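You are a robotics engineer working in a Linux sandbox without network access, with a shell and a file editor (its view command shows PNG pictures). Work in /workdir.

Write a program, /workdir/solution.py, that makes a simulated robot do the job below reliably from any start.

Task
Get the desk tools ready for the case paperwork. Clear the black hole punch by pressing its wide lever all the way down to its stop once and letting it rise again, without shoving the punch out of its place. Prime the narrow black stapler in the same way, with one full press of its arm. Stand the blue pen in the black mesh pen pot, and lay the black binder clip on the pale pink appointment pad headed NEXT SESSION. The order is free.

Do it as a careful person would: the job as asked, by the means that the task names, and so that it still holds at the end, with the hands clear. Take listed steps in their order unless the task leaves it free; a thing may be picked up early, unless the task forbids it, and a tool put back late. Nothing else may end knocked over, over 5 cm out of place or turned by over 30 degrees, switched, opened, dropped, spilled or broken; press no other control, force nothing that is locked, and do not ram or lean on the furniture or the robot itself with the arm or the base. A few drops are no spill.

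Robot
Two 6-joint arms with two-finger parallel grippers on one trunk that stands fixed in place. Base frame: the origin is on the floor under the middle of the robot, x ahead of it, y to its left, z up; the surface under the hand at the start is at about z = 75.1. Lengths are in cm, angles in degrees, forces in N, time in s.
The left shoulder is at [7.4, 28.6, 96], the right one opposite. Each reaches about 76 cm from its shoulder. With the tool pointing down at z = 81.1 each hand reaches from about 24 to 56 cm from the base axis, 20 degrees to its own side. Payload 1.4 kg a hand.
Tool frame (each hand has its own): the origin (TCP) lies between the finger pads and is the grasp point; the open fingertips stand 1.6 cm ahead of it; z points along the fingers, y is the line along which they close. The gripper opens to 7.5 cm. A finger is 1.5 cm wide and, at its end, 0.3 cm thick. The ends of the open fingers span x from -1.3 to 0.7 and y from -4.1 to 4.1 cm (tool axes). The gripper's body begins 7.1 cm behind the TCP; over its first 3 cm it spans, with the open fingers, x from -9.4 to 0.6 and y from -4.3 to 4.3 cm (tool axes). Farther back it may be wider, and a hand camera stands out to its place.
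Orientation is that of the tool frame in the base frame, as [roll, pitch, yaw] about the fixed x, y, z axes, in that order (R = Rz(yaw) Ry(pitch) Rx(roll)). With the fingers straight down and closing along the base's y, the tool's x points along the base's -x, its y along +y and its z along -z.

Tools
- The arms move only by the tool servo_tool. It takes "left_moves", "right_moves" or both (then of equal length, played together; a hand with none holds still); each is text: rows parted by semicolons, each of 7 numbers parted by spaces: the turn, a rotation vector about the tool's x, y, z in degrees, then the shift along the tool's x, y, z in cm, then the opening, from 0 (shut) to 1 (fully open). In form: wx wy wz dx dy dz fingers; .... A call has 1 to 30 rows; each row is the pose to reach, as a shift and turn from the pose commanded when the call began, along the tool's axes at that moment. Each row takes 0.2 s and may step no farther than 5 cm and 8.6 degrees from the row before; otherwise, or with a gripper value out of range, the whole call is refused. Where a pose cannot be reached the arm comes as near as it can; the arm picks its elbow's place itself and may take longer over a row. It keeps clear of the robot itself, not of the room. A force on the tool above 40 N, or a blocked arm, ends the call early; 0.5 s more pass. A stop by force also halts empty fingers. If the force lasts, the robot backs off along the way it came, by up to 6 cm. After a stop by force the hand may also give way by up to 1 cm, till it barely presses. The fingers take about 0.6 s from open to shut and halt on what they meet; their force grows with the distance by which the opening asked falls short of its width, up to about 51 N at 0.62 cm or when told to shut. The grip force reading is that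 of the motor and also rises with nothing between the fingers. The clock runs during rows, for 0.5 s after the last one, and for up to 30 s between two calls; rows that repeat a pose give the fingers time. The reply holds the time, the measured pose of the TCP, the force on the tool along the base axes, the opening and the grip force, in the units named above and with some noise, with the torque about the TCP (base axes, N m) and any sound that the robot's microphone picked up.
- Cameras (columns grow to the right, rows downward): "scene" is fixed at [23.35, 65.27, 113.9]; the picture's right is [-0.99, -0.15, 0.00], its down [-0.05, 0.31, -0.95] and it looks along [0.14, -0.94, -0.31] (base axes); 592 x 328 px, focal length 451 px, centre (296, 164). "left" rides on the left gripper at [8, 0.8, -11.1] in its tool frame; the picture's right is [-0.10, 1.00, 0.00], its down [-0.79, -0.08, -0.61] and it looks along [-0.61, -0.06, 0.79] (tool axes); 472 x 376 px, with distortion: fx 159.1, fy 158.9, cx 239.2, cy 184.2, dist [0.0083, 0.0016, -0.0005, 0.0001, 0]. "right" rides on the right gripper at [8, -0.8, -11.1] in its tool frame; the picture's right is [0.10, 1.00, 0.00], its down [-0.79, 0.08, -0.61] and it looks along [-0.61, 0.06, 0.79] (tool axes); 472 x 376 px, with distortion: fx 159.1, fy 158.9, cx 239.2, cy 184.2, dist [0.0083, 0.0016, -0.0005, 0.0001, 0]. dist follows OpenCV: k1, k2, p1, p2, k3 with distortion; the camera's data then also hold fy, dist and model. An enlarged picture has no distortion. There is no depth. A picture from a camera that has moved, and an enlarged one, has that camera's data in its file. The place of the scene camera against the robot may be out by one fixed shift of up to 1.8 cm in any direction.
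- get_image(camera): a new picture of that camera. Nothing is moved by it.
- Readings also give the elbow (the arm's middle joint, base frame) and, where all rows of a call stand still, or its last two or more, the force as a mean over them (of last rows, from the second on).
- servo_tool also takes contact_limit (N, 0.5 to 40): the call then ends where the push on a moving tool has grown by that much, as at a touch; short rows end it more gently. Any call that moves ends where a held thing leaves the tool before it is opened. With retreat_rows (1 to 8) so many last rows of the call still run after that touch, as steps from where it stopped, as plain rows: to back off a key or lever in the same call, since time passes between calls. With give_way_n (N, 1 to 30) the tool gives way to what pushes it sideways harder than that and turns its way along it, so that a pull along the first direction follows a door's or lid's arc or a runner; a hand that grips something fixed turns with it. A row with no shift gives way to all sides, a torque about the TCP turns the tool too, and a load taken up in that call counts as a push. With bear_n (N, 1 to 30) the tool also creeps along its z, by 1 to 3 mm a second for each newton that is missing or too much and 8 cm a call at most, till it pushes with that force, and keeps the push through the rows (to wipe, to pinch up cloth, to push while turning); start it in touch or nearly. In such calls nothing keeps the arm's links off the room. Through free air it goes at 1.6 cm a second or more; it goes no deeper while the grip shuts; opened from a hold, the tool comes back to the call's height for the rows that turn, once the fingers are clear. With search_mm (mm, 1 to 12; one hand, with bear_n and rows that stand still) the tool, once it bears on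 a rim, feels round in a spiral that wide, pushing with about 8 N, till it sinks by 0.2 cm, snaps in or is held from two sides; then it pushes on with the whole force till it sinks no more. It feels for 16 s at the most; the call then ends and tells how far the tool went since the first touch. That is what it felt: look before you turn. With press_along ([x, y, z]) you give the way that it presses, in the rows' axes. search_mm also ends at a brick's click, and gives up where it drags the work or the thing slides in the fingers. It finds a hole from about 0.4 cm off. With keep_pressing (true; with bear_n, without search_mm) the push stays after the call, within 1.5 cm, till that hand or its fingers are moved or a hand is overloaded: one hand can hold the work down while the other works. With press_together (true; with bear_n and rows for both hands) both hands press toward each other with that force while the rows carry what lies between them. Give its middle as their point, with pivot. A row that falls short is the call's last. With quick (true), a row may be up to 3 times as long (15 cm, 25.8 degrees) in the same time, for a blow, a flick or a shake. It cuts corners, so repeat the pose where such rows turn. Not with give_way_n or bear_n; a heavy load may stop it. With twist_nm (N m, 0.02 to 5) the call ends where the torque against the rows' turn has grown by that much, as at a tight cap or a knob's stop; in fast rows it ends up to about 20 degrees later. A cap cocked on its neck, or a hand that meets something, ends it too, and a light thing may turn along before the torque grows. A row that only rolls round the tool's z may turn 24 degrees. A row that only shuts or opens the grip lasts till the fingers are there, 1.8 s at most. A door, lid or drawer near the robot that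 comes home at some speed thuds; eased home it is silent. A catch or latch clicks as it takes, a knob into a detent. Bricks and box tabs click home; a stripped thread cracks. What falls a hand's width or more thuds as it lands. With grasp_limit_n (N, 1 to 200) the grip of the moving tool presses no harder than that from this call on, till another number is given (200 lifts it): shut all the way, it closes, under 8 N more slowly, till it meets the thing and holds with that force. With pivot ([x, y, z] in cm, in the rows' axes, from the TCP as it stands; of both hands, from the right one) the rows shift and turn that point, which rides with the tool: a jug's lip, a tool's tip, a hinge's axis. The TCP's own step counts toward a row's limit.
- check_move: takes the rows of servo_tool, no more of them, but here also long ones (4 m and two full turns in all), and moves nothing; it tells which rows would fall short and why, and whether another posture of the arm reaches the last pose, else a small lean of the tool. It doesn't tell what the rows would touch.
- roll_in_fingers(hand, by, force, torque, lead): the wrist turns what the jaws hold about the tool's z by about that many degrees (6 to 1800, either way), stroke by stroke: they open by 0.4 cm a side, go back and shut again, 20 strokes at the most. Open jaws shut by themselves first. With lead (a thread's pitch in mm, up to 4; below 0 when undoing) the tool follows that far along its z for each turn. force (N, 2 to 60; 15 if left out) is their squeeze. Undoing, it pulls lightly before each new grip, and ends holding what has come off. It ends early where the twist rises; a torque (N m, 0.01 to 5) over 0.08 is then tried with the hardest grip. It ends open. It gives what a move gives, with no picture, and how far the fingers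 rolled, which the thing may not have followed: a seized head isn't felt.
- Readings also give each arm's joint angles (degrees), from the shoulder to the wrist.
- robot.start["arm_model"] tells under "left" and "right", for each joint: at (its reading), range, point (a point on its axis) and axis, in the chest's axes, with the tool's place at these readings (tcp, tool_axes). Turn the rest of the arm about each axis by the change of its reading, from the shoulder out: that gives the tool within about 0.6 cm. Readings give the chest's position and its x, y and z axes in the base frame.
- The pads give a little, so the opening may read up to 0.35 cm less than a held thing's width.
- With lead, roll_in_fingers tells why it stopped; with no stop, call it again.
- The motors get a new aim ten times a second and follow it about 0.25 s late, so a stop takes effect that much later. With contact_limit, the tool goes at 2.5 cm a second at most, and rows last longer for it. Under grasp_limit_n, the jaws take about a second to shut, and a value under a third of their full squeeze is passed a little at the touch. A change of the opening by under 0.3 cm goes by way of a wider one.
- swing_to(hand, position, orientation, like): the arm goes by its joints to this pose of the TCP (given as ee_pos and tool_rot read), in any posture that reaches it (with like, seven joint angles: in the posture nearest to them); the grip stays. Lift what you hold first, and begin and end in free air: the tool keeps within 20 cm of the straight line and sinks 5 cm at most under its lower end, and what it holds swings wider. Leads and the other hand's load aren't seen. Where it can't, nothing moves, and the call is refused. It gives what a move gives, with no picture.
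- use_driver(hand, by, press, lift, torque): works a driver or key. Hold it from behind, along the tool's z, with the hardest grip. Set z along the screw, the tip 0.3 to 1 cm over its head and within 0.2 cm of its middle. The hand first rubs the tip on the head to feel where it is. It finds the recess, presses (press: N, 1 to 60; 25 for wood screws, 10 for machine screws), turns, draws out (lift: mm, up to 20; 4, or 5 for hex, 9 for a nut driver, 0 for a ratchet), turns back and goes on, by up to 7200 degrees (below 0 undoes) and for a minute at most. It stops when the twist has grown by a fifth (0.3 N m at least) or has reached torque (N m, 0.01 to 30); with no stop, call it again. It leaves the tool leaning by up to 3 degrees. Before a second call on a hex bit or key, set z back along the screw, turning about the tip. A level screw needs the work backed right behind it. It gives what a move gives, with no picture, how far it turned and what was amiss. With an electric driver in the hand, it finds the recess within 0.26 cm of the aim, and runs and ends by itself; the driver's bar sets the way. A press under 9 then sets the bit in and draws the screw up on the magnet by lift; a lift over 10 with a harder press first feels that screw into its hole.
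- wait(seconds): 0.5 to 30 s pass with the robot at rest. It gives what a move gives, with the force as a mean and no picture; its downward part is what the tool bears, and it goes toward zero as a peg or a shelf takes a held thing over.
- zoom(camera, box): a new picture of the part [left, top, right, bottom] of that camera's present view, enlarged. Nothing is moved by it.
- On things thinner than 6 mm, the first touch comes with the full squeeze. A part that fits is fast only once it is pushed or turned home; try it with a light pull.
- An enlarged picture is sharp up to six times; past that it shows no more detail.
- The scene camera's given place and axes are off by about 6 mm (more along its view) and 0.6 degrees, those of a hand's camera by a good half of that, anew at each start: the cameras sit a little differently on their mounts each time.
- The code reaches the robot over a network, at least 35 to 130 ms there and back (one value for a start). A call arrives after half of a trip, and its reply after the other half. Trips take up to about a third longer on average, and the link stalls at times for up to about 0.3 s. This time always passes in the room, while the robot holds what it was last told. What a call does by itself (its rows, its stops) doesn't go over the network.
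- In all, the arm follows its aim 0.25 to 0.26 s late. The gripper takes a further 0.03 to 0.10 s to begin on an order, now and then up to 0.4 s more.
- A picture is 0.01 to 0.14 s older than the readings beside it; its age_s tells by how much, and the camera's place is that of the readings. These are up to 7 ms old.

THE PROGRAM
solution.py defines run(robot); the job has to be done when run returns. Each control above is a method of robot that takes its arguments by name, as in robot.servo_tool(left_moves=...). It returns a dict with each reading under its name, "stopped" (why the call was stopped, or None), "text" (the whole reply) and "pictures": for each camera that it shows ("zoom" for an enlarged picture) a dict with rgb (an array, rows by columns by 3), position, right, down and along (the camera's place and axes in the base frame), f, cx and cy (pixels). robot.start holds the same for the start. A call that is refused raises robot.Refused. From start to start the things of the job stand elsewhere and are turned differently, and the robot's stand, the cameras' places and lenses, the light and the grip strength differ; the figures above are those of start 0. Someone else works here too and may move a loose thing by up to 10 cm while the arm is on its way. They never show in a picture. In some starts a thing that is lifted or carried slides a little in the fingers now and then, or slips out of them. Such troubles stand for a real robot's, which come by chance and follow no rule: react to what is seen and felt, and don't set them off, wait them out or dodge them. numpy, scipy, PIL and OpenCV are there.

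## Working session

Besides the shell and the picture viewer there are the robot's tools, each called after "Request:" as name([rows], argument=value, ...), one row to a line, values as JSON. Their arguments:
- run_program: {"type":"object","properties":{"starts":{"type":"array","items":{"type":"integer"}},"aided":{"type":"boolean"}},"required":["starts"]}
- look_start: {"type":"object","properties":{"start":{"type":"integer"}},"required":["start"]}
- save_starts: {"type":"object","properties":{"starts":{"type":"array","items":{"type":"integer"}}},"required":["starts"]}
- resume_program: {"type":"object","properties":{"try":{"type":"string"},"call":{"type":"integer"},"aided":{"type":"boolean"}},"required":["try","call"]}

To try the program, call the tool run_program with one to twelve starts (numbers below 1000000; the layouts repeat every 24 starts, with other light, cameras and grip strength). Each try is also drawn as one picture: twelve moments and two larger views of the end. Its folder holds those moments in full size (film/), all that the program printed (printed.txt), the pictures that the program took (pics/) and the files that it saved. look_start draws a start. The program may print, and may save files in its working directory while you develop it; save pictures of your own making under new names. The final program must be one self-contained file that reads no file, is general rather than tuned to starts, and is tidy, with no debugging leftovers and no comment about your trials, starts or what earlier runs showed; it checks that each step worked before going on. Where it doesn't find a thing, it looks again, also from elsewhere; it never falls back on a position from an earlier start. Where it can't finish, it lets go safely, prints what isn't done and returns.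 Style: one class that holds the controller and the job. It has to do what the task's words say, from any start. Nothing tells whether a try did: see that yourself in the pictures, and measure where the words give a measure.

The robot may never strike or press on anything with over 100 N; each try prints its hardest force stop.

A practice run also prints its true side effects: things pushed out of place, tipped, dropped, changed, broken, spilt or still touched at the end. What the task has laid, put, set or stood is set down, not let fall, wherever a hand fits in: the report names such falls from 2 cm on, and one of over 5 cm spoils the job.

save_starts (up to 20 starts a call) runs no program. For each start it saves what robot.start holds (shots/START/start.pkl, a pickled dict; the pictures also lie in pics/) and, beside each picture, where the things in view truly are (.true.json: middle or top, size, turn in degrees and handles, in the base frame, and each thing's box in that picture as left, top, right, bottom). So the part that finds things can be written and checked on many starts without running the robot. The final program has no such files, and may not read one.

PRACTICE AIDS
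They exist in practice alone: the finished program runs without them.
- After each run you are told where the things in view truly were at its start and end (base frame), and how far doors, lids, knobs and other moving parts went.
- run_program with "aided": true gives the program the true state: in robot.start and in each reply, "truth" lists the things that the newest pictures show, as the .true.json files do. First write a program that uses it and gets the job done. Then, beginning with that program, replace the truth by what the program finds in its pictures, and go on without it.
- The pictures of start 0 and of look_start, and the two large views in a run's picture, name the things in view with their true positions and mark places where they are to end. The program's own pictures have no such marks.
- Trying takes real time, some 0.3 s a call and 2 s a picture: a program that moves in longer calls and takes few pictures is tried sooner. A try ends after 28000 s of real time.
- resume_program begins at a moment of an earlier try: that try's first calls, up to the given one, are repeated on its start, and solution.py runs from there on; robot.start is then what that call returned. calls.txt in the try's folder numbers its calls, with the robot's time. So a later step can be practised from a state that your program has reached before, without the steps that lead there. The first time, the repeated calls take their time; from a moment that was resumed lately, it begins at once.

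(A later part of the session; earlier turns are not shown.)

Request:
run_program(starts=[241,243,245,247,249,251,253,255,257,259,261,263], aided=false)

```text
start 241: the program ran to its end; ended at 223 s after 142 calls; force stops 0; side effects: none; picture: runs/020_start241/film.png
truly, at the start (base frame, cm): hole punch lever middle [45.2, -10.6, 80.9], turned to -0.0 degrees (shut 0.0, open 16.0); stapler arm middle [32.3, -20.0, 79.2], turned to -0.0 degrees (shut 0.0, open 9.0); pen middle [47.7, 4.2, 75.6], turned 42.0 degrees; pen pot top [61.3, 3.9, 75.5], turned -128.0 degrees; binder clip middle [31.8, -3.5, 75.9], turned -57.0 degrees; appointment pad middle [47.9, -29.9, 75.5], turned 180.0 degrees; stapler middle [32.4, -19.9, 76.7], turned -135.0 degrees; hole punch middle [46.0, -11.3, 77.0], turned -135.0 degrees; green tapping pad middle [30.4, -44.5, 79.4], slid to -0.0 (shut 0.0, open 0.6); yellow tapping pad middle [25.5, -49.5, 79.4], slid to -0.0 (shut 0.0, open 0.6); counter pointer middle [33.5, -50.9, 78.9], turned to 0.0 degrees (shut 0.0, open 243.0); pen pot middle [61.3, 3.9, 80.0], turned -128.0 degrees; tap counter middle [28.3, -52.3, 76.9], turned -135.0 degrees; red tapping pad middle [20.5, -54.4, 79.4], slid to -0.0 (shut 0.0, open 0.6); zero button middle [26.5, -58.1, 79.3], slid to -0.0 (shut 0.0, open 0.6)
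truly, at the end (base frame, cm): hole punch lever middle [45.3, -10.6, 80.9], turned to -0.0 degrees (shut 0.0, open 16.0); stapler arm middle [32.3, -20.0, 79.2], turned to -0.0 degrees (shut 0.0, open 9.0); pen middle [61.2, 3.1, 81.3], turned 134.0 degrees; pen pot top [61.3, 3.9, 75.5], turned -128.0 degrees; binder clip middle [48.2, -30.0, 76.8], turned -89.0 degrees; appointment pad middle [47.9, -29.9, 75.5], turned 180.0 degrees; green tapping pad middle [30.4, -44.5, 79.4], slid to -0.0 (shut 0.0, open 0.6); yellow tapping pad middle [25.5, -49.5, 79.4], slid to -0.0 (shut 0.0, open 0.6); counter pointer middle [33.5, -50.9, 78.9], turned to 0.0 degrees (shut 0.0, open 243.0); tap counter middle [28.3, -52.3, 76.9], turned -135.0 degrees; red tapping pad middle [20.5, -54.4, 79.4], slid to -0.0 (shut 0.0, open 0.6); zero button middle [26.5, -58.1, 79.3], slid to -0.0 (shut 0.0, open 0.6); stapler middle [32.4, -19.9, 76.7], turned -135.0 degrees; dial middle [13.8, -62.6, 79.9], turned to 0.0 degrees (shut 0.0, open 355.0); kitchen timer middle [13.8, -62.6, 76.8], turned -135.0 degrees; metronome catch middle [43.7, -64.1, 77.9], slid to 2.8 (shut 0.0, open 2.8)
truly, parts that move: hole punch lever turns from 0 (shut) to 16 (open) degrees: -0 at the start, -0 to 16 on the way, -0 at the end; stapler arm turns from 0 (shut) to 9 (open) degrees: -0 at the start, -0 to 9 on the way, -0 at the end; green tapping pad slides from 0 (shut) to 6 (open) mm: -0 at the start, -0 to -0 on the way, -0 at the end; yellow tapping pad slides from 0 (shut) to 6 (open) mm: -0 at the start, -0 to -0 on the way, -0 at the end; counter pointer turns from 0 (shut) to 243 (open) degrees: 0 at the start, 0 to 0 on the way, 0 at the end; red tapping pad slides from 0 (shut) to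 6 (open) mm: -0 at the start, -0 to -0 on the way, -0 at the end; zero button slides from 0 (shut) to 6 (open) mm: -0 at the start, -0 to -0 on the way, -0 at the end; top desk drawer slides from 0 (shut) to 400 (open) mm: 0 at the start, 0 to 0 on the way, 0 at the end

start 243: the program ran to its end; ended at 235 s after 148 calls; force stops 0; side effects: none; picture: runs/020_start243/film.png
truly, at the start (base frame, cm): hole punch lever middle [44.0, -11.8, 80.9], turned to -0.0 degrees (shut 0.0, open 16.0); stapler arm middle [31.0, -21.3, 79.2], turned to -0.0 degrees (shut 0.0, open 9.0); pen middle [55.9, 15.0, 75.6], turned 47.0 degrees; pen pot top [60.7, 5.0, 75.5], turned -172.0 degrees; binder clip middle [40.8, 6.2, 75.9], turned 95.0 degrees; appointment pad middle [67.8, -12.6, 75.5], turned -109.0 degrees; stapler middle [31.1, -21.2, 76.7], turned -135.0 degrees; hole punch middle [44.7, -12.6, 77.0], turned -135.0 degrees; green tapping pad middle [33.9, -41.0, 79.4], slid to -0.0 (shut 0.0, open 0.6); yellow tapping pad middle [29.0, -46.0, 79.4], slid to -0.0 (shut 0.0, open 0.6); pen pot middle [60.7, 5.0, 80.0], turned -172.0 degrees; counter pointer middle [37.0, -47.4, 78.9], turned to 0.0 degrees (shut 0.0, open 243.0); tap counter middle [31.8, -48.8, 76.9], turned -135.0 degrees; red tapping pad middle [24.1, -50.9, 79.4], slid to -0.0 (shut 0.0, open 0.6); zero button middle [30.1, -54.5, 79.3], slid to -0.0 (shut 0.0, open 0.6); ink pad middle [62.5, -35.6, 75.7], turned -135.0 degrees
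truly, at the end (base frame, cm): hole punch lever middle [44.0, -11.8, 80.9], turned to -0.0 degrees (shut 0.0, open 16.0); stapler arm middle [31.0, -21.3, 79.2], turned to -0.0 degrees (shut 0.0, open 9.0); pen middle [62.8, 4.6, 82.2], turned 163.0 degrees; pen pot top [60.7, 5.0, 75.5], turned -172.0 degrees; binder clip middle [67.1, -12.6, 76.8], turned 106.0 degrees; appointment pad middle [67.8, -12.6, 75.5], turned -109.0 degrees; green tapping pad middle [33.9, -41.0, 79.4], slid to -0.0 (shut 0.0, open 0.6); yellow tapping pad middle [29.0, -46.0, 79.4], slid to -0.0 (shut 0.0, open 0.6); red tapping pad middle [24.1, -50.9, 79.4], slid to -0.0 (shut 0.0, open 0.6); counter pointer middle [37.0, -47.4, 78.9], turned to 0.0 degrees (shut 0.0, open 243.0); tap counter middle [31.8, -48.8, 76.9], turned -135.0 degrees; zero button middle [30.1, -54.5, 79.3], slid to -0.0 (shut 0.0, open 0.6); dial middle [17.3, -59.0, 79.9], turned to 0.0 degrees (shut 0.0, open 355.0); stapler middle [31.1, -21.2, 76.7], turned -135.0 degrees; kitchen timer middle [17.3, -59.0, 76.8], turned -135.0 degrees; index card middle [32.5, -65.0, 75.2], turned -133.0 degrees
truly, parts that move: hole punch lever turns from 0 (shut) to 16 (open) degrees: -0 at the start, -0 to 16 on the way, -0 at the end; stapler arm turns from 0 (shut) to 9 (open) degrees: -0 at the start, -0 to 9 on the way, -0 at the end; green tapping pad slides from 0 (shut) to 6 (open) mm: -0 at the start, -0 to -0 on the way, -0 at the end; yellow tapping pad slides from 0 (shut) to 6 (open) mm: -0 at the start, -0 to -0 on the way, -0 at the end; counter pointer turns from 0 (shut) to 243 (open) degrees: 0 at the start, 0 to 0 on the way, 0 at the end; red tapping pad slides from 0 (shut) to 6 (open) mm: -0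 at the start, -0 to -0 on the way, -0 at the end; zero button slides from 0 (shut) to 6 (open) mm: -0 at the start, -0 to -0 on the way, -0 at the end; top desk drawer slides from 0 (shut) to 400 (open) mm: 0 at the start, 0 to 0 on the way, 0 at the end

start 245: the program ran to its end; ended at 235 s after 145 calls; force stops 0; side effects: none; picture: runs/020_start245/film.png
truly, at the start (base frame, cm): hole punch lever middle [43.9, -11.9, 80.9], turned to -0.0 degrees (shut 0.0, open 16.0); stapler arm middle [30.9, -21.4, 79.2], turned to -0.0 degrees (shut 0.0, open 9.0); pen middle [48.6, 9.8, 75.6], turned 9.0 degrees; pen pot top [66.8, 7.2, 75.5], turned -49.0 degrees; binder clip middle [33.2, 0.6, 75.9], turned -78.0 degrees; appointment pad middle [54.2, -24.8, 75.5], turned 63.0 degrees; stapler middle [31.0, -21.3, 76.7], turned -135.0 degrees; green tapping pad middle [33.9, -41.0, 79.4], slid to -0.0 (shut 0.0, open 0.6); hole punch middle [44.6, -12.7, 77.0], turned -135.0 degrees; yellow tapping pad middle [29.0, -46.0, 79.4], slid to -0.0 (shut 0.0, open 0.6); counter pointer middle [37.0, -47.4, 78.9], turned to 0.0 degrees (shut 0.0, open 243.0); tap counter middle [31.8, -48.8, 76.9], turned -135.0 degrees; red tapping pad middle [24.0, -50.9, 79.4], slid to -0.0 (shut 0.0, open 0.6); zero button middle [30.1, -54.5, 79.3], slid to -0.0 (shut 0.0, open 0.6); ink pad middle [62.4, -35.7, 75.7], turned -135.0 degrees; hourglass middle [59.4, -49.5, 81.3], turned -135.0 degrees
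truly, at the end (base frame, cm): hole punch lever middle [43.9, -11.9, 80.9], turned to -0.0 degrees (shut 0.0, open 16.0); stapler arm middle [31.0, -21.4, 79.2], turned to -0.0 degrees (shut 0.0, open 9.0); pen middle [68.5, 6.3, 82.1], turned -33.0 degrees; pen pot top [66.8, 7.2, 75.5], turned -49.0 degrees; binder clip middle [55.0, -25.1, 76.8], turned -84.0 degrees; appointment pad middle [54.2, -24.8, 75.5], turned 63.0 degrees; yellow tapping pad middle [29.0, -46.0, 79.4], slid to -0.0 (shut 0.0, open 0.6); green tapping pad middle [33.9, -41.0, 79.4], slid to -0.0 (shut 0.0, open 0.6); red tapping pad middle [24.0, -50.9, 79.4], slid to -0.0 (shut 0.0, open 0.6); counter pointer middle [37.0, -47.4, 78.9], turned to 0.0 degrees (shut 0.0, open 243.0); tap counter middle [31.8, -48.8, 76.9], turned -135.0 degrees; zero button middle [30.1, -54.5, 79.3], slid to -0.0 (shut 0.0, open 0.6); dial middle [17.3, -59.0, 79.9], turned to 0.0 degrees (shut 0.0, open 355.0); stapler middle [31.1, -21.3, 76.7], turned -135.0 degrees; kitchen timer middle [17.3, -59.0, 76.8], turned -135.0 degrees; index card middle [32.5, -65.1, 75.2], turned -133.0 degrees
truly, parts that move: hole punch lever turns from 0 (shut) to 16 (open) degrees: -0 at the start, -0 to 16 on the way, -0 at the end; stapler arm turns from 0 (shut) to 9 (open) degrees: -0 at the start, -0 to 9 on the way, -0 at the end; green tapping pad slides from 0 (shut) to 6 (open) mm: -0 at the start, -0 to -0 on the way, -0 at the end; yellow tapping pad slides from 0 (shut) to 6 (open) mm: -0 at the start, -0 to -0 on the way, -0 at the end; counter pointer turns from 0 (shut) to 243 (open) degrees: 0 at the start, 0 to 0 on the way, 0 at the end; red tapping pad slides from 0 (shut) to 6 (open) mm: -0 at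 the start, -0 to -0 on the way, -0 at the end; zero button slides from 0 (shut) to 6 (open) mm: -0 at the start, -0 to -0 on the way, -0 at the end; metronome weight slides from -30 (shut) to 28 (open) mm: -0 at the start, -0 to -0 on the way, -0 at the end

start 247: the program ran to its end; ended at 264 s after 151 calls; force stops 0; side effects: none; picture: runs/020_start247/film.png
truly, at the start (base frame, cm): hole punch lever middle [47.0, -1.7, 80.9], turned to -0.0 degrees (shut 0.0, open 16.0); stapler arm middle [34.1, -11.2, 79.2], turned to -0.0 degrees (shut 0.0, open 9.0); pen middle [55.9, 19.0, 75.6], turned 84.0 degrees; pen pot top [62.8, 10.6, 75.5], turned 141.0 degrees; binder clip middle [32.6, 2.1, 75.9], turned 152.0 degrees; appointment pad middle [62.5, -11.0, 75.5], turned 120.0 degrees; stapler middle [34.2, -11.1, 76.7], turned -135.0 degrees; hole punch middle [47.7, -2.5, 77.0], turned -135.0 degrees; green tapping pad middle [30.4, -37.5, 79.4], slid to -0.0 (shut 0.0, open 0.6); yellow tapping pad middle [25.5, -42.4, 79.4], slid to -0.0 (shut 0.0, open 0.6); counter pointer middle [33.5, -43.9, 78.9], turned to 0.0 degrees (shut 0.0, open 243.0); pen pot middle [62.8, 10.6, 80.0], turned 141.0 degrees; tap counter middle [28.3, -45.2, 76.9], turned -135.0 degrees; ink pad middle [65.5, -25.5, 75.7], turned -135.0 degrees
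truly, at the end (base frame, cm): hole punch lever middle [47.0, -1.7, 80.9], turned to -0.0 degrees (shut 0.0, open 16.0); stapler arm middle [34.1, -11.2, 79.2], turned to -0.0 degrees (shut 0.0, open 9.0); pen middle [64.9, 10.1, 82.2], turned -13.0 degrees; pen pot top [62.8, 10.6, 75.5], turned 141.0 degrees; binder clip middle [62.4, -11.1, 76.8], turned 109.0 degrees; appointment pad middle [62.5, -11.0, 75.5], turned 120.0 degrees; yellow tapping pad middle [25.5, -42.4, 79.4], slid to -0.0 (shut 0.0, open 0.6); green tapping pad middle [30.4, -37.5, 79.4], slid to -0.0 (shut 0.0, open 0.6); counter pointer middle [33.5, -43.9, 78.9], turned to 0.0 degrees (shut 0.0, open 243.0); red tapping pad middle [20.5, -47.4, 79.4], slid to -0.0 (shut 0.0, open 0.6); tap counter middle [28.3, -45.2, 76.9], turned -135.0 degrees; zero button middle [26.5, -51.0, 79.3], slid to -0.0 (shut 0.0, open 0.6); metronome weight middle [46.1, -57.4, 89.8], slid to -0.0 (shut -3.0, open 2.8); dial middle [13.8, -55.5, 79.9], turned to 0.0 degrees (shut 0.0, open 355.0); kitchen timer middle [13.8, -55.5, 76.8], turned -135.0 degrees; metronome catch middle [43.7, -57.0, 77.9], slid to 2.8 (shut 0.0, open 2.8)
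truly, parts that move: hole punch lever turns from 0 (shut) to 16 (open) degrees: -0 at the start, -0 to 16 on the way, -0 at the end; stapler arm turns from 0 (shut) to 9 (open) degrees: -0 at the start, -0 to 9 on the way, -0 at the end; green tapping pad slides from 0 (shut) to 6 (open) mm: -0 at the start, -0 to -0 on the way, -0 at the end; yellow tapping pad slides from 0 (shut) to 6 (open) mm: -0 at the start, -0 to -0 on the way, -0 at the end; counter pointer turns from 0 (shut) to 243 (open) degrees: 0 at the start, 0 to 0 on the way, 0 at the end; top desk drawer slides from 0 (shut) to 400 (open) mm: 0 at the start, 0 to 0 on the way, 0 at the end; red tapping pad slides from 0 (shut) to 6 (open) mm: -0 at the start, -0 to -0 on the way, -0 at the end; metronome weight slides from -30 (shut) to 28 (open) mm: -0 at the start, -0 to -0 on the way, -0 at the end

start 249: the program ran to its end; ended at 261 s after 135 calls; force stops 0; side effects: none; picture: runs/020_start249/film.png
truly, at the start (base frame, cm): hole punch lever middle [46.6, -2.1, 80.9], turned to -0.0 degrees (shut 0.0, open 16.0); stapler arm middle [33.7, -11.5, 79.2], turned to -0.0 degrees (shut 0.0, open 9.0); pen middle [62.9, 20.9, 75.6], turned -150.0 degrees; pen pot top [49.9, 14.3, 75.5], turned -18.0 degrees; binder clip middle [36.1, 6.0, 75.9], turned -178.0 degrees; appointment pad middle [64.1, -7.0, 75.5], turned -32.0 degrees; stapler middle [33.8, -11.4, 76.7], turned -135.0 degrees; pen pot middle [49.9, 14.3, 80.0], turned -18.0 degrees; hole punch middle [47.4, -2.8, 77.0], turned -135.0 degrees; green tapping pad middle [30.4, -37.5, 79.4], slid to -0.0 (shut 0.0, open 0.6); yellow tapping pad middle [25.5, -42.4, 79.4], slid to -0.0 (shut 0.0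, open 0.6); counter pointer middle [33.5, -43.9, 78.9], turned to 0.0 degrees (shut 0.0, open 243.0); tap counter middle [28.3, -45.2, 76.9], turned -135.0 degrees; red tapping pad middle [20.5, -47.4, 79.4], slid to -0.0 (shut 0.0, open 0.6); ink pad middle [65.2, -25.8, 75.7], turned -135.0 degrees; zero button middle [26.5, -51.0, 79.3], slid to -0.0 (shut 0.0, open 0.6)
truly, at the end (base frame, cm): hole punch lever middle [46.7, -2.1, 80.9], turned to -0.0 degrees (shut 0.0, open 16.0); stapler arm middle [33.7, -11.5, 79.2], turned to -0.0 degrees (shut 0.0, open 9.0); pen middle [59.5, 25.9, 75.7], turned 176.0 degrees; pen pot top [49.9, 14.3, 75.5], turned -18.0 degrees; binder clip middle [63.9, -7.4, 76.8], turned 111.0 degrees; appointment pad middle [64.1, -7.0, 75.5], turned -32.0 degrees; yellow tapping pad middle [25.5, -42.4, 79.4], slid to -0.0 (shut 0.0, open 0.6); green tapping pad middle [30.4, -37.5, 79.4], slid to -0.0 (shut 0.0, open 0.6); counter pointer middle [33.5, -43.9, 78.9], turned to 0.0 degrees (shut 0.0, open 243.0); red tapping pad middle [20.5, -47.4, 79.4], slid to -0.0 (shut 0.0, open 0.6); zero button middle [26.5, -51.0, 79.3], slid to -0.0 (shut 0.0, open 0.6); tap counter middle [28.3, -45.2, 76.9], turned -135.0 degrees; dial middle [13.8, -55.5, 79.9], turned to 0.0 degrees (shut 0.0, open 355.0); kitchen timer middle [13.8, -55.5, 76.8], turned -135.0 degrees; metronome catch middle [43.7, -57.0, 77.9], slid to 2.8 (shut 0.0, open 2.8); index card middle [29.0, -61.5, 75.2], turned -133.0 degrees
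truly, parts that move: hole punch lever turns from 0 (shut) to 16 (open) degrees: -0 at the start, -0 to 16 on the way, -0 at the end; stapler arm turns from 0 (shut) to 9 (open) degrees: -0 at the start, -0 to 9 on the way, -0 at the end; green tapping pad slides from 0 (shut) to 6 (open) mm: -0 at the start, -0 to -0 on the way, -0 at the end; yellow tapping pad slides from 0 (shut) to 6 (open) mm: -0 at the start, -0 to -0 on the way, -0 at the end; counter pointer turns from 0 (shut) to 243 (open) degrees: 0 at the start, 0 to 0 on the way, 0 at the end; red tapping pad slides from 0 (shut) to 6 (open) mm: -0 at the start, -0 to -0 on the way, -0 at the end; zero button slides from 0 (shut) to 6 (open) mm: -0 at the start, -0 to -0 on the way, -0 at the end; top desk drawer slides from 0 (shut) to 400 (open) mm: 0 at the start, 0 to 0 on the way, 0 at the end
Trouble: no clear way for the left arm.
Trouble: no clear way for the left arm.
Trouble: no clear way for the left arm.
Trouble: no clear way for the left arm.
Trouble: no clear way for the left arm.
Trouble: no clear way for the left arm.
Trouble: no clear way for the left arm.
Trouble: no clear way for the left arm.
Trouble: no clear way for the left arm.
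Trouble: no clear way for the left arm.
Not done: standing the pen in the pot.

start 251: the program ran to its end; ended at 232 s after 137 calls; force stops 0; side effects: none; picture: runs/020_start251/film.png
truly, at the start (base frame, cm): hole punch lever middle [40.7, -4.3, 80.9], turned to -0.0 degrees (shut 0.0, open 16.0); stapler arm middle [27.8, -13.8, 79.2], turned to -0.0 degrees (shut 0.0, open 9.0); pen middle [51.0, 23.6, 75.6], turned 0.0 degrees; pen pot top [60.1, 5.8, 75.5], turned -161.0 degrees; binder clip middle [33.2, 7.6, 75.9], turned 104.0 degrees; appointment pad middle [62.2, -10.5, 75.5], turned -125.0 degrees; stapler middle [27.9, -13.7, 76.7], turned -135.0 degrees; hole punch middle [41.4, -5.1, 77.0], turned -135.0 degrees; green tapping pad middle [30.4, -37.5, 79.4], slid to -0.0 (shut 0.0, open 0.6); yellow tapping pad middle [25.5, -42.4, 79.4], slid to -0.0 (shut 0.0, open 0.6); counter pointer middle [33.5, -43.9, 78.9], turned to 0.0 degrees (shut 0.0, open 243.0); pen pot middle [60.1, 5.8, 80.0], turned -161.0 degrees; tap counter middle [28.3, -45.2, 76.9], turned -135.0 degrees; ink pad middle [59.2, -28.1, 75.7], turned -135.0 degrees; red tapping pad middle [20.5, -47.4, 79.4], slid to -0.0 (shut 0.0, open 0.6); zero button middle [26.5, -51.0, 79.3], slid to -0.0 (shut 0.0, open 0.6)
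truly, at the end (base frame, cm): hole punch lever middle [40.7, -4.3, 80.9], turned to -0.0 degrees (shut 0.0, open 16.0); stapler arm middle [27.8, -13.8, 79.2], turned to -0.0 degrees (shut 0.0, open 9.0); pen middle [61.7, 4.8, 82.1], turned -28.0 degrees; pen pot top [60.1, 5.8, 75.5], turned -161.0 degrees; binder clip middle [61.5, -10.7, 76.8], turned 109.0 degrees; appointment pad middle [62.3, -10.4, 75.5], turned -125.0 degrees; yellow tapping pad middle [25.5, -42.4, 79.4], slid to -0.0 (shut 0.0, open 0.6); green tapping pad middle [30.4, -37.5, 79.4], slid to -0.0 (shut 0.0, open 0.6); counter pointer middle [33.5, -43.9, 78.9], turned to 0.0 degrees (shut 0.0, open 243.0); red tapping pad middle [20.5, -47.4, 79.4], slid to -0.0 (shut 0.0, open 0.6); zero button middle [26.5, -51.0, 79.3], slid to -0.0 (shut 0.0, open 0.6); tap counter middle [28.3, -45.2, 76.9], turned -135.0 degrees; dial middle [13.8, -55.5, 79.9], turned to 0.0 degrees (shut 0.0, open 355.0); kitchen timer middle [13.8, -55.5, 76.8], turned -135.0 degrees; metronome catch middle [43.7, -57.0, 77.9], slid to 2.8 (shut 0.0, open 2.8); index card middle [29.0, -61.5, 75.2], turned -133.0 degrees
truly, parts that move: hole punch lever turns from 0 (shut) to 16 (open) degrees: -0 at the start, -0 to 16 on the way, -0 at the end; stapler arm turns from 0 (shut) to 9 (open) degrees: -0 at the start, -0 to 9 on the way, -0 at the end; green tapping pad slides from 0 (shut) to 6 (open) mm: -0 at the start, -0 to -0 on the way, -0 at the end; yellow tapping pad slides from 0 (shut) to 6 (open) mm: -0 at the start, -0 to -0 on the way, -0 at the end; counter pointer turns from 0 (shut) to 243 (open) degrees: 0 at the start, 0 to 0 on the way, 0 at the end; red tapping pad slides from 0 (shut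) to 6 (open) mm: -0 at the start, -0 to -0 on the way, -0 at the end; zero button slides from 0 (shut) to 6 (open) mm: -0 at the start, -0 to -0 on the way, -0 at the end; top desk drawer slides from 0 (shut) to 400 (open) mm: 0 at the start, 0 to 0 on the way, 0 at the end

start 253: the program ran to its end; ended at 378 s after 195 calls; force stops 0; side effects: none; picture: runs/020_start253/film.png
truly, at the start (base frame, cm): hole punch lever middle [47.5, -8.3, 80.9], turned to -0.0 degrees (shut 0.0, open 16.0); stapler arm middle [34.6, -17.8, 79.2], turned to -0.0 degrees (shut 0.0, open 9.0); pen middle [60.0, 19.2, 75.6], turned 64.0 degrees; pen pot top [66.4, 10.3, 75.5], turned 59.0 degrees; binder clip middle [44.3, 10.3, 75.9], turned -122.0 degrees; appointment pad middle [71.5, -15.0, 75.5], turned 84.0 degrees; red tapping pad middle [27.6, -47.4, 79.4], slid to -0.0 (shut 0.0, open 0.6); yellow tapping pad middle [32.5, -42.4, 79.4], slid to -0.0 (shut 0.0, open 0.6); zero button middle [33.6, -51.0, 79.3], slid to -0.0 (shut 0.0, open 0.6); dial middle [20.9, -55.5, 79.9], turned to 0.0 degrees (shut 0.0, open 355.0); tap counter middle [35.4, -45.2, 76.9], turned -135.0 degrees; green tapping pad middle [37.5, -37.5, 79.4], slid to -0.0 (shut 0.0, open 0.6); kitchen timer middle [20.9, -55.5, 76.8], turned -135.0 degrees; counter pointer middle [40.6, -43.9, 78.9], turned to 0.0 degrees (shut 0.0, open 243.0); tall glass middle [14.9, -62.9, 83.0], turned -135.0 degrees; index card middle [36.1, -61.5, 75.2], turned -133.0 degrees
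truly, at the end (base frame, cm): hole punch lever middle [47.5, -8.3, 80.9], turned to -0.0 degrees (shut 0.0, open 16.0); stapler arm middle [34.6, -17.8, 79.2], turned to -0.0 degrees (shut 0.0, open 9.0); pen middle [67.1, 10.7, 81.3], turned 171.0 degrees; pen pot top [66.4, 10.3, 75.5], turned 59.0 degrees; binder clip middle [72.7, -15.3, 76.8], turned -76.0 degrees; appointment pad middle [71.8, -15.3, 75.5], turned 85.0 degrees; yellow tapping pad middle [32.5, -42.4, 79.4], slid to -0.0 (shut 0.0, open 0.6); red tapping pad middle [27.6, -47.4, 79.4], slid to -0.0 (shut 0.0, open 0.6); green tapping pad middle [37.5, -37.5, 79.4], slid to -0.0 (shut 0.0, open 0.6); zero button middle [33.6, -51.0, 79.3], slid to -0.0 (shut 0.0, open 0.6); tap counter middle [35.4, -45.2, 76.9], turned -135.0 degrees; counter pointer middle [40.6, -43.9, 78.9], turned to 0.0 degrees (shut 0.0, open 243.0); dial middle [20.9, -55.5, 79.9], turned to 0.0 degrees (shut 0.0, open 355.0); kitchen timer middle [20.9, -55.5, 76.8], turned -135.0 degrees; tall glass middle [14.9, -62.9, 83.0], turned -135.0 degrees; stapler middle [34.7, -17.7, 76.7], turned -135.0 degrees
truly, parts that move: hole punch lever turns from 0 (shut) to 16 (open) degrees: -0 at the start, -0 to 16 on the way, -0 at the end; stapler arm turns from 0 (shut) to 9 (open) degrees: -0 at the start, -0 to 9 on the way, -0 at the end; red tapping pad slides from 0 (shut) to 6 (open) mm: -0 at the start, -0 to -0 on the way, -0 at the end; yellow tapping pad slides from 0 (shut) to 6 (open) mm: -0 at the start, -0 to -0 on the way, -0 at the end; zero button slides from 0 (shut) to 6 (open) mm: -0 at the start, -0 to -0 on the way, -0 at the end; dial turns from 0 (shut) to 355 (open) degrees: 0 at the start, 0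 to 0 on the way, 0 at the end; green tapping pad slides from 0 (shut) to 6 (open) mm: -0 at the start, -0 to -0 on the way, -0 at the end; counter pointer turns from 0 (shut) to 243 (open) degrees: 0 at the start, 0 to 0 on the way, 0 at the end

start 255: the program ran to its end; ended at 292 s after 158 calls; force stops 0; side effects: none; picture: runs/020_start255/film.png
truly, at the start (base frame, cm): hole punch lever middle [49.7, 0.9, 80.9], turned to -0.0 degrees (shut 0.0, open 16.0); stapler arm middle [36.7, -8.5, 79.2], turned to -0.0 degrees (shut 0.0, open 9.0); pen middle [61.9, 28.5, 75.6], turned 61.0 degrees; pen pot top [67.3, 8.5, 75.5], turned -73.0 degrees; binder clip middle [46.6, 14.5, 75.9], turned 58.0 degrees; appointment pad middle [64.5, -9.9, 75.5], turned -160.0 degrees; stapler middle [36.8, -8.4, 76.7], turned -135.0 degrees; green tapping pad middle [33.9, -33.9, 79.4], slid to -0.0 (shut 0.0, open 0.6); hole punch middle [50.4, 0.2, 77.0], turned -135.0 degrees; yellow tapping pad middle [29.0, -38.9, 79.4], slid to -0.0 (shut 0.0, open 0.6); counter pointer middle [37.0, -40.3, 78.9], turned to 0.0 degrees (shut 0.0, open 243.0); tap counter middle [31.8, -41.7, 76.9], turned -135.0 degrees; red tapping pad middle [24.0, -43.8, 79.4], slid to -0.0 (shut 0.0, open 0.6); zero button middle [30.1, -47.4, 79.3], slid to -0.0 (shut 0.0, open 0.6); ink pad middle [68.2, -22.8, 75.7], turned -135.0 degrees; hourglass middle [59.4, -42.4, 81.3], turned -135.0 degrees
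truly, at the end (base frame, cm): hole punch lever middle [49.7, 0.9, 80.9], turned to -0.0 degrees (shut 0.0, open 16.0); stapler arm middle [36.8, -8.5, 79.2], turned to -0.0 degrees (shut 0.0, open 9.0); pen middle [68.0, 8.8, 81.3], turned 168.0 degrees; pen pot top [67.3, 8.5, 75.5], turned -73.0 degrees; binder clip middle [64.7, -9.6, 76.8], turned -71.0 degrees; appointment pad middle [64.5, -9.9, 75.5], turned -161.0 degrees; yellow tapping pad middle [29.0, -38.9, 79.4], slid to -0.0 (shut 0.0, open 0.6); red tapping pad middle [24.0, -43.8, 79.4], slid to -0.0 (shut 0.0, open 0.6); zero button middle [30.1, -47.4, 79.3], slid to -0.0 (shut 0.0, open 0.6); green tapping pad middle [33.9, -33.9, 79.4], slid to -0.0 (shut 0.0, open 0.6); counter pointer middle [37.0, -40.3, 78.9], turned to 0.0 degrees (shut 0.0, open 243.0); tap counter middle [31.8, -41.7, 76.9], turned -135.0 degrees; dial middle [17.3, -52.0, 79.9], turned to 0.0 degrees (shut 0.0, open 355.0); kitchen timer middle [17.3, -52.0, 76.8], turned -135.0 degrees; index card middle [32.5, -58.0, 75.2], turned -133.0 degrees; tall glass middle [11.3, -59.4, 83.0], turned -135.0 degrees
truly, parts that move: hole punch lever turns from 0 (shut) to 16 (open) degrees: -0 at the start, -0 to 16 on the way, -0 at the end; stapler arm turns from 0 (shut) to 9 (open) degrees: -0 at the start, -0 to 9 on the way, -0 at the end; green tapping pad slides from 0 (shut) to 6 (open) mm: -0 at the start, -0 to -0 on the way, -0 at the end; yellow tapping pad slides from 0 (shut) to 6 (open) mm: -0 at the start, -0 to -0 on the way, -0 at the end; counter pointer turns from 0 (shut) to 243 (open) degrees: 0 at the start, 0 to 0 on the way, 0 at the end; red tapping pad slides from 0 (shut) to 6 (open) mm: -0 at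 the start, -0 to -0 on the way, -0 at the end; zero button slides from 0 (shut) to 6 (open) mm: -0 at the start, -0 to -0 on the way, -0 at the end; metronome weight slides from -30 (shut) to 28 (open) mm: -0 at the start, -0 to -0 on the way, -0 at the end

start 257: the program ran to its end; ended at 272 s after 167 calls; force stops 0; side effects: none; picture: runs/020_start257/film.png
truly, at the start (base frame, cm): hole punch lever middle [39.5, -2.2, 80.9], turned to -0.0 degrees (shut 0.0, open 16.0); stapler arm middle [26.6, -11.6, 79.2], turned to -0.0 degrees (shut 0.0, open 9.0); pen middle [46.7, 21.6, 75.6], turned 47.0 degrees; pen pot top [60.2, 15.1, 75.5], turned -179.0 degrees; binder clip middle [21.1, 1.5, 75.9], turned 149.0 degrees; appointment pad middle [45.7, -18.8, 75.5], turned 120.0 degrees; stapler middle [26.7, -11.5, 76.7], turned -135.0 degrees; hole punch middle [40.2, -2.9, 77.0], turned -135.0 degrees; green tapping pad middle [30.4, -30.4, 79.4], slid to -0.0 (shut 0.0, open 0.6); yellow tapping pad middle [25.5, -35.4, 79.4], slid to -0.0 (shut 0.0, open 0.6); counter pointer middle [33.5, -36.8, 78.9], turned to 0.0 degrees (shut 0.0, open 243.0); tap counter middle [28.3, -38.2, 76.9], turned -135.0 degrees; pen pot middle [60.2, 15.1, 80.0], turned -179.0 degrees; red tapping pad middle [20.5, -40.3, 79.4], slid to -0.0 (shut 0.0, open 0.6); zero button middle [26.5, -43.9, 79.3], slid to -0.0 (shut 0.0, open 0.6); ink pad middle [58.0, -25.9, 75.7], turned -135.0 degrees
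truly, at the end (base frame, cm): hole punch lever middle [39.5, -2.1, 80.9], turned to -0.0 degrees (shut 0.0, open 16.0); stapler arm middle [26.6, -11.6, 79.2], turned to -0.0 degrees (shut 0.0, open 9.0); pen middle [60.8, 15.5, 81.4], turned 172.0 degrees; pen pot top [60.2, 15.1, 75.5], turned -179.0 degrees; binder clip middle [45.7, -18.9, 76.8], turned 107.0 degrees; appointment pad middle [45.7, -18.8, 75.5], turned 120.0 degrees; zero button middle [26.5, -43.9, 79.3], slid to -0.0 (shut 0.0, open 0.6); yellow tapping pad middle [25.5, -35.4, 79.4], slid to -0.0 (shut 0.0, open 0.6); red tapping pad middle [20.5, -40.3, 79.4], slid to -0.0 (shut 0.0, open 0.6); counter pointer middle [33.5, -36.8, 78.9], turned to 0.0 degrees (shut 0.0, open 243.0); tap counter middle [28.3, -38.2, 76.9], turned -135.0 degrees; green tapping pad middle [30.4, -30.4, 79.4], slid to -0.0 (shut 0.0, open 0.6); metronome weight middle [46.1, -50.3, 89.8], slid to -0.0 (shut -3.0, open 2.8); dial middle [13.8, -48.4, 79.9], turned to 0.0 degrees (shut 0.0, open 355.0); kitchen timer middle [13.8, -48.4, 76.8], turned -135.0 degrees; index card middle [29.0, -54.4, 75.2], turned -133.0 degrees
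truly, parts that move: hole punch lever turns from 0 (shut) to 16 (open) degrees: -0 at the start, -0 to 16 on the way, -0 at the end; stapler arm turns from 0 (shut) to 9 (open) degrees: -0 at the start, -0 to 9 on the way, -0 at the end; green tapping pad slides from 0 (shut) to 6 (open) mm: -0 at the start, -0 to -0 on the way, -0 at the end; yellow tapping pad slides from 0 (shut) to 6 (open) mm: -0 at the start, -0 to -0 on the way, -0 at the end; counter pointer turns from 0 (shut) to 243 (open) degrees: 0 at the start, 0 to 0 on the way, 0 at the end; red tapping pad slides from 0 (shut) to 6 (open) mm: -0 at the start, -0 to -0 on the way, -0 at the end; zero button slides from 0 (shut) to 6 (open) mm: -0 at the start, -0 to -0 on the way, -0 at the end; metronome weight slides from -30 (shut) to 28 (open) mm: -0 at the start, -0 to -0 on the way, -0 at the end
Trouble: the left hand is held up (stopped in row 11 (left hand): the held thing left the tool; the commanded pose is now the measured one).

start 259: the program ran to its end; ended at 216 s after 135 calls; force stops 0; side effects: none; picture: runs/020_start259/film.png
truly, at the start (base frame, cm): hole punch lever middle [38.4, -17.4, 80.9], turned to -0.0 degrees (shut 0.0, open 16.0); stapler arm middle [25.5, -26.8, 79.2], turned to -0.0 degrees (shut 0.0, open 9.0); pen middle [39.5, -5.2, 75.6], turned 42.0 degrees; pen pot top [52.9, -5.7, 75.5], turned 111.0 degrees; binder clip middle [29.0, -12.0, 75.9], turned -136.0 degrees; appointment pad middle [57.8, -18.8, 75.5], turned -151.0 degrees; stapler middle [25.6, -26.7, 76.7], turned -135.0 degrees; hole punch middle [39.2, -18.1, 77.0], turned -135.0 degrees; green tapping pad middle [30.4, -44.5, 79.4], slid to -0.0 (shut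 0.0, open 0.6); pen pot middle [52.9, -5.7, 80.0], turned 111.0 degrees; yellow tapping pad middle [25.5, -49.5, 79.4], slid to -0.0 (shut 0.0, open 0.6); counter pointer middle [33.5, -50.9, 78.9], turned to 0.0 degrees (shut 0.0, open 243.0); tap counter middle [28.3, -52.3, 76.9], turned -135.0 degrees; red tapping pad middle [20.5, -54.4, 79.4], slid to -0.0 (shut 0.0, open 0.6); ink pad middle [57.0, -41.1, 75.7], turned -135.0 degrees; zero button middle [26.5, -58.1, 79.3], slid to -0.0 (shut 0.0, open 0.6)
truly, at the end (base frame, cm): hole punch lever middle [38.5, -17.4, 80.9], turned to -0.0 degrees (shut 0.0, open 16.0); stapler arm middle [25.5, -26.8, 79.2], turned to -0.0 degrees (shut 0.0, open 9.0); pen middle [54.2, -7.2, 82.2], turned -46.0 degrees; pen pot top [52.9, -5.7, 75.5], turned 111.0 degrees; binder clip middle [58.0, -18.5, 76.8], turned -77.0 degrees; appointment pad middle [57.8, -18.8, 75.5], turned -151.0 degrees; green tapping pad middle [30.4, -44.5, 79.4], slid to -0.0 (shut 0.0, open 0.6); yellow tapping pad middle [25.5, -49.5, 79.4], slid to -0.0 (shut 0.0, open 0.6); counter pointer middle [33.5, -50.9, 78.9], turned to 0.0 degrees (shut 0.0, open 243.0); red tapping pad middle [20.5, -54.4, 79.4], slid to -0.0 (shut 0.0, open 0.6); tap counter middle [28.3, -52.3, 76.9], turned -135.0 degrees; zero button middle [26.5, -58.1, 79.3], slid to -0.0 (shut 0.0, open 0.6); stapler middle [25.6, -26.7, 76.7], turned -135.0 degrees; metronome weight middle [46.1, -64.5, 89.8], slid to -0.0 (shut -3.0, open 2.8); dial middle [13.8, -62.6, 79.9], turned to 0.0 degrees (shut 0.0, open 355.0); kitchen timer middle [13.8, -62.6, 76.8], turned -135.0 degrees
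truly, parts that move: hole punch lever turns from 0 (shut) to 16 (open) degrees: -0 at the start, -0 to 16 on the way, -0 at the end; stapler arm turns from 0 (shut) to 9 (open) degrees: -0 at the start, -0 to 9 on the way, -0 at the end; green tapping pad slides from 0 (shut) to 6 (open) mm: -0 at the start, -0 to -0 on the way, -0 at the end; yellow tapping pad slides from 0 (shut) to 6 (open) mm: -0 at the start, -0 to -0 on the way, -0 at the end; counter pointer turns from 0 (shut) to 243 (open) degrees: 0 at the start, 0 to 0 on the way, 0 at the end; red tapping pad slides from 0 (shut) to 6 (open) mm: -0 at the start, -0 to -0 on the way, -0 at the end; zero button slides from 0 (shut) to 6 (open) mm: -0 at the start, -0 to -0 on the way, -0 at the end; ink pad lid turns from 0 (shut) to 180 (open) degrees: 180 at the start, 180 to 180 on the way, 180 at the end

start 261: the program ran to its end; ended at 221 s after 135 calls; force stops 0; side effects: none; picture: runs/020_start261/film.png
truly, at the start (base frame, cm): hole punch lever middle [53.1, -2.7, 80.9], turned to -0.0 degrees (shut 0.0, open 16.0); stapler arm middle [40.2, -12.1, 79.2], turned to -0.0 degrees (shut 0.0, open 9.0); pen middle [61.3, 22.7, 75.6], turned 84.0 degrees; pen pot top [63.1, 5.2, 75.5], turned -131.0 degrees; binder clip middle [39.4, 1.9, 75.9], turned -33.0 degrees; appointment pad middle [65.1, -14.4, 75.5], turned 32.0 degrees; stapler middle [40.3, -12.0, 76.7], turned -135.0 degrees; green tapping pad middle [37.5, -37.5, 79.4], slid to -0.0 (shut 0.0, open 0.6); hole punch middle [53.9, -3.4, 77.0], turned -135.0 degrees; yellow tapping pad middle [32.5, -42.4, 79.4], slid to -0.0 (shut 0.0, open 0.6); counter pointer middle [40.6, -43.9, 78.9], turned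 to 0.0 degrees (shut 0.0, open 243.0); tap counter middle [35.4, -45.3, 76.9], turned -135.0 degrees; red tapping pad middle [27.6, -47.4, 79.4], slid to -0.0 (shut 0.0, open 0.6); pen pot middle [63.1, 5.2, 80.0], turned -131.0 degrees; zero button middle [33.6, -51.0, 79.3], slid to -0.0 (shut 0.0, open 0.6)
truly, at the end (base frame, cm): hole punch lever middle [53.2, -2.6, 80.9], turned to -0.0 degrees (shut 0.0, open 16.0); stapler arm middle [40.2, -12.1, 79.2], turned to -0.0 degrees (shut 0.0, open 9.0); pen middle [64.6, 4.1, 82.1], turned -32.0 degrees; pen pot top [63.1, 5.2, 75.5], turned -131.0 degrees; binder clip middle [65.2, -14.8, 76.8], turned -76.0 degrees; appointment pad middle [65.1, -14.4, 75.5], turned 32.0 degrees; yellow tapping pad middle [32.5, -42.4, 79.4], slid to -0.0 (shut 0.0, open 0.6); red tapping pad middle [27.6, -47.4, 79.4], slid to -0.0 (shut 0.0, open 0.6); green tapping pad middle [37.5, -37.5, 79.4], slid to -0.0 (shut 0.0, open 0.6); zero button middle [33.6, -51.0, 79.3], slid to -0.0 (shut 0.0, open 0.6); tap counter middle [35.4, -45.3, 76.9], turned -135.0 degrees; counter pointer middle [40.6, -43.9, 78.9], turned to 0.0 degrees (shut 0.0, open 243.0); dial middle [20.9, -55.5, 79.9], turned to 0.0 degrees (shut 0.0, open 355.0); kitchen timer middle [20.9, -55.5, 76.8], turned -135.0 degrees; tall glass middle [14.8, -62.9, 83.0], turned -135.0 degrees; index card middle [36.1, -61.5, 75.2], turned -133.0 degrees
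truly, parts that move: hole punch lever turns from 0 (shut) to 16 (open) degrees: -0 at the start, -0 to 16 on the way, -0 at the end; stapler arm turns from 0 (shut) to 9 (open) degrees: -0 at the start, -0 to 9 on the way, -0 at the end; green tapping pad slides from 0 (shut) to 6 (open) mm: -0 at the start, -0 to -0 on the way, -0 at the end; yellow tapping pad slides from 0 (shut) to 6 (open) mm: -0 at the start, -0 to -0 on the way, -0 at the end; counter pointer turns from 0 (shut) to 243 (open) degrees: 0 at the start, 0 to 0 on the way, 0 at the end; red tapping pad slides from 0 (shut) to 6 (open) mm: -0 at the start, -0 to -0 on the way, -0 at the end; zero button slides from 0 (shut) to 6 (open) mm: -0 at the start, -0 to -0 on the way, -0 at the end; dial turns from 0 (shut) to 355 (open) degrees: 0 at the start, 0 to 0 on the way, 0 at the end

start 263: the program ran to its end; ended at 219 s after 137 calls; force stops 0; side effects: none; picture: runs/020_start263/film.png
truly, at the start (base frame, cm): hole punch lever middle [45.8, -10.0, 80.9], turned to -0.0 degrees (shut 0.0, open 16.0); stapler arm middle [32.9, -19.5, 79.2], turned to -0.0 degrees (shut 0.0, open 9.0); pen middle [46.9, 9.3, 75.6], turned -134.0 degrees; pen pot top [57.2, -1.9, 75.5], turned -98.0 degrees; binder clip middle [40.2, 8.0, 75.9], turned -50.0 degrees; appointment pad middle [60.1, -18.8, 75.5], turned -113.0 degrees; stapler middle [33.0, -19.4, 76.7], turned -135.0 degrees; hole punch middle [46.5, -10.7, 77.0], turned -135.0 degrees; green tapping pad middle [30.4, -44.5, 79.4], slid to -0.0 (shut 0.0, open 0.6); pen pot middle [57.2, -1.9, 80.0], turned -98.0 degrees; yellow tapping pad middle [25.5, -49.5, 79.4], slid to -0.0 (shut 0.0, open 0.6);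 counter pointer middle [33.5, -50.9, 78.9], turned to 0.0 degrees (shut 0.0, open 243.0); tap counter middle [28.3, -52.3, 76.9], turned -135.0 degrees
truly, at the end (base frame, cm): hole punch lever middle [45.8, -10.0, 80.9], turned to -0.0 degrees (shut 0.0, open 16.0); stapler arm middle [32.9, -19.5, 79.2], turned to -0.0 degrees (shut 0.0, open 9.0); pen middle [57.6, -2.3, 81.3], turned 146.0 degrees; pen pot top [57.2, -1.9, 75.5], turned -98.0 degrees; binder clip middle [60.0, -18.8, 76.8], turned -78.0 degrees; appointment pad middle [60.1, -18.8, 75.5], turned -113.0 degrees; green tapping pad middle [30.4, -44.5, 79.4], slid to -0.0 (shut 0.0, open 0.6); yellow tapping pad middle [25.5, -49.5, 79.4], slid to -0.0 (shut 0.0, open 0.6); counter pointer middle [33.5, -50.9, 78.9], turned to 0.0 degrees (shut 0.0, open 243.0); red tapping pad middle [20.5, -54.4, 79.4], slid to -0.0 (shut 0.0, open 0.6); tap counter middle [28.3, -52.3, 76.9], turned -135.0 degrees; zero button middle [26.5, -58.0, 79.3], slid to -0.0 (shut 0.0, open 0.6); stapler middle [33.0, -19.4, 76.7], turned -135.0 degrees; dial middle [13.8, -62.6, 79.9], turned to 0.0 degrees (shut 0.0, open 355.0); metronome weight middle [46.1, -64.5, 89.8], slid to -0.0 (shut -3.0, open 2.8); kitchen timer middle [13.8, -62.6, 76.8], turned -135.0 degrees
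truly, parts that move: hole punch lever turns from 0 (shut) to 16 (open) degrees: -0 at the start, -0 to 16 on the way, -0 at the end; stapler arm turns from 0 (shut) to 9 (open) degrees: -0 at the start, -0 to 9 on the way, -0 at the end; green tapping pad slides from 0 (shut) to 6 (open) mm: -0 at the start, -0 to -0 on the way, -0 at the end; yellow tapping pad slides from 0 (shut) to 6 (open) mm: -0 at the start, -0 to -0 on the way, -0 at the end; counter pointer turns from 0 (shut) to 243 (open) degrees: 0 at the start, 0 to 0 on the way, 0 at the end; top desk drawer slides from 0 (shut) to 400 (open) mm: 0 at the start, 0 to 0 on the way, 0 at the end; red tapping pad slides from 0 (shut) to 6 (open) mm: -0 at the start, -0 to -0 on the way, -0 at the end; ink pad lid turns from 0 (shut) to 180 (open) degrees: 180 at the start, 180 to 180 on the way, 180 at the end
```

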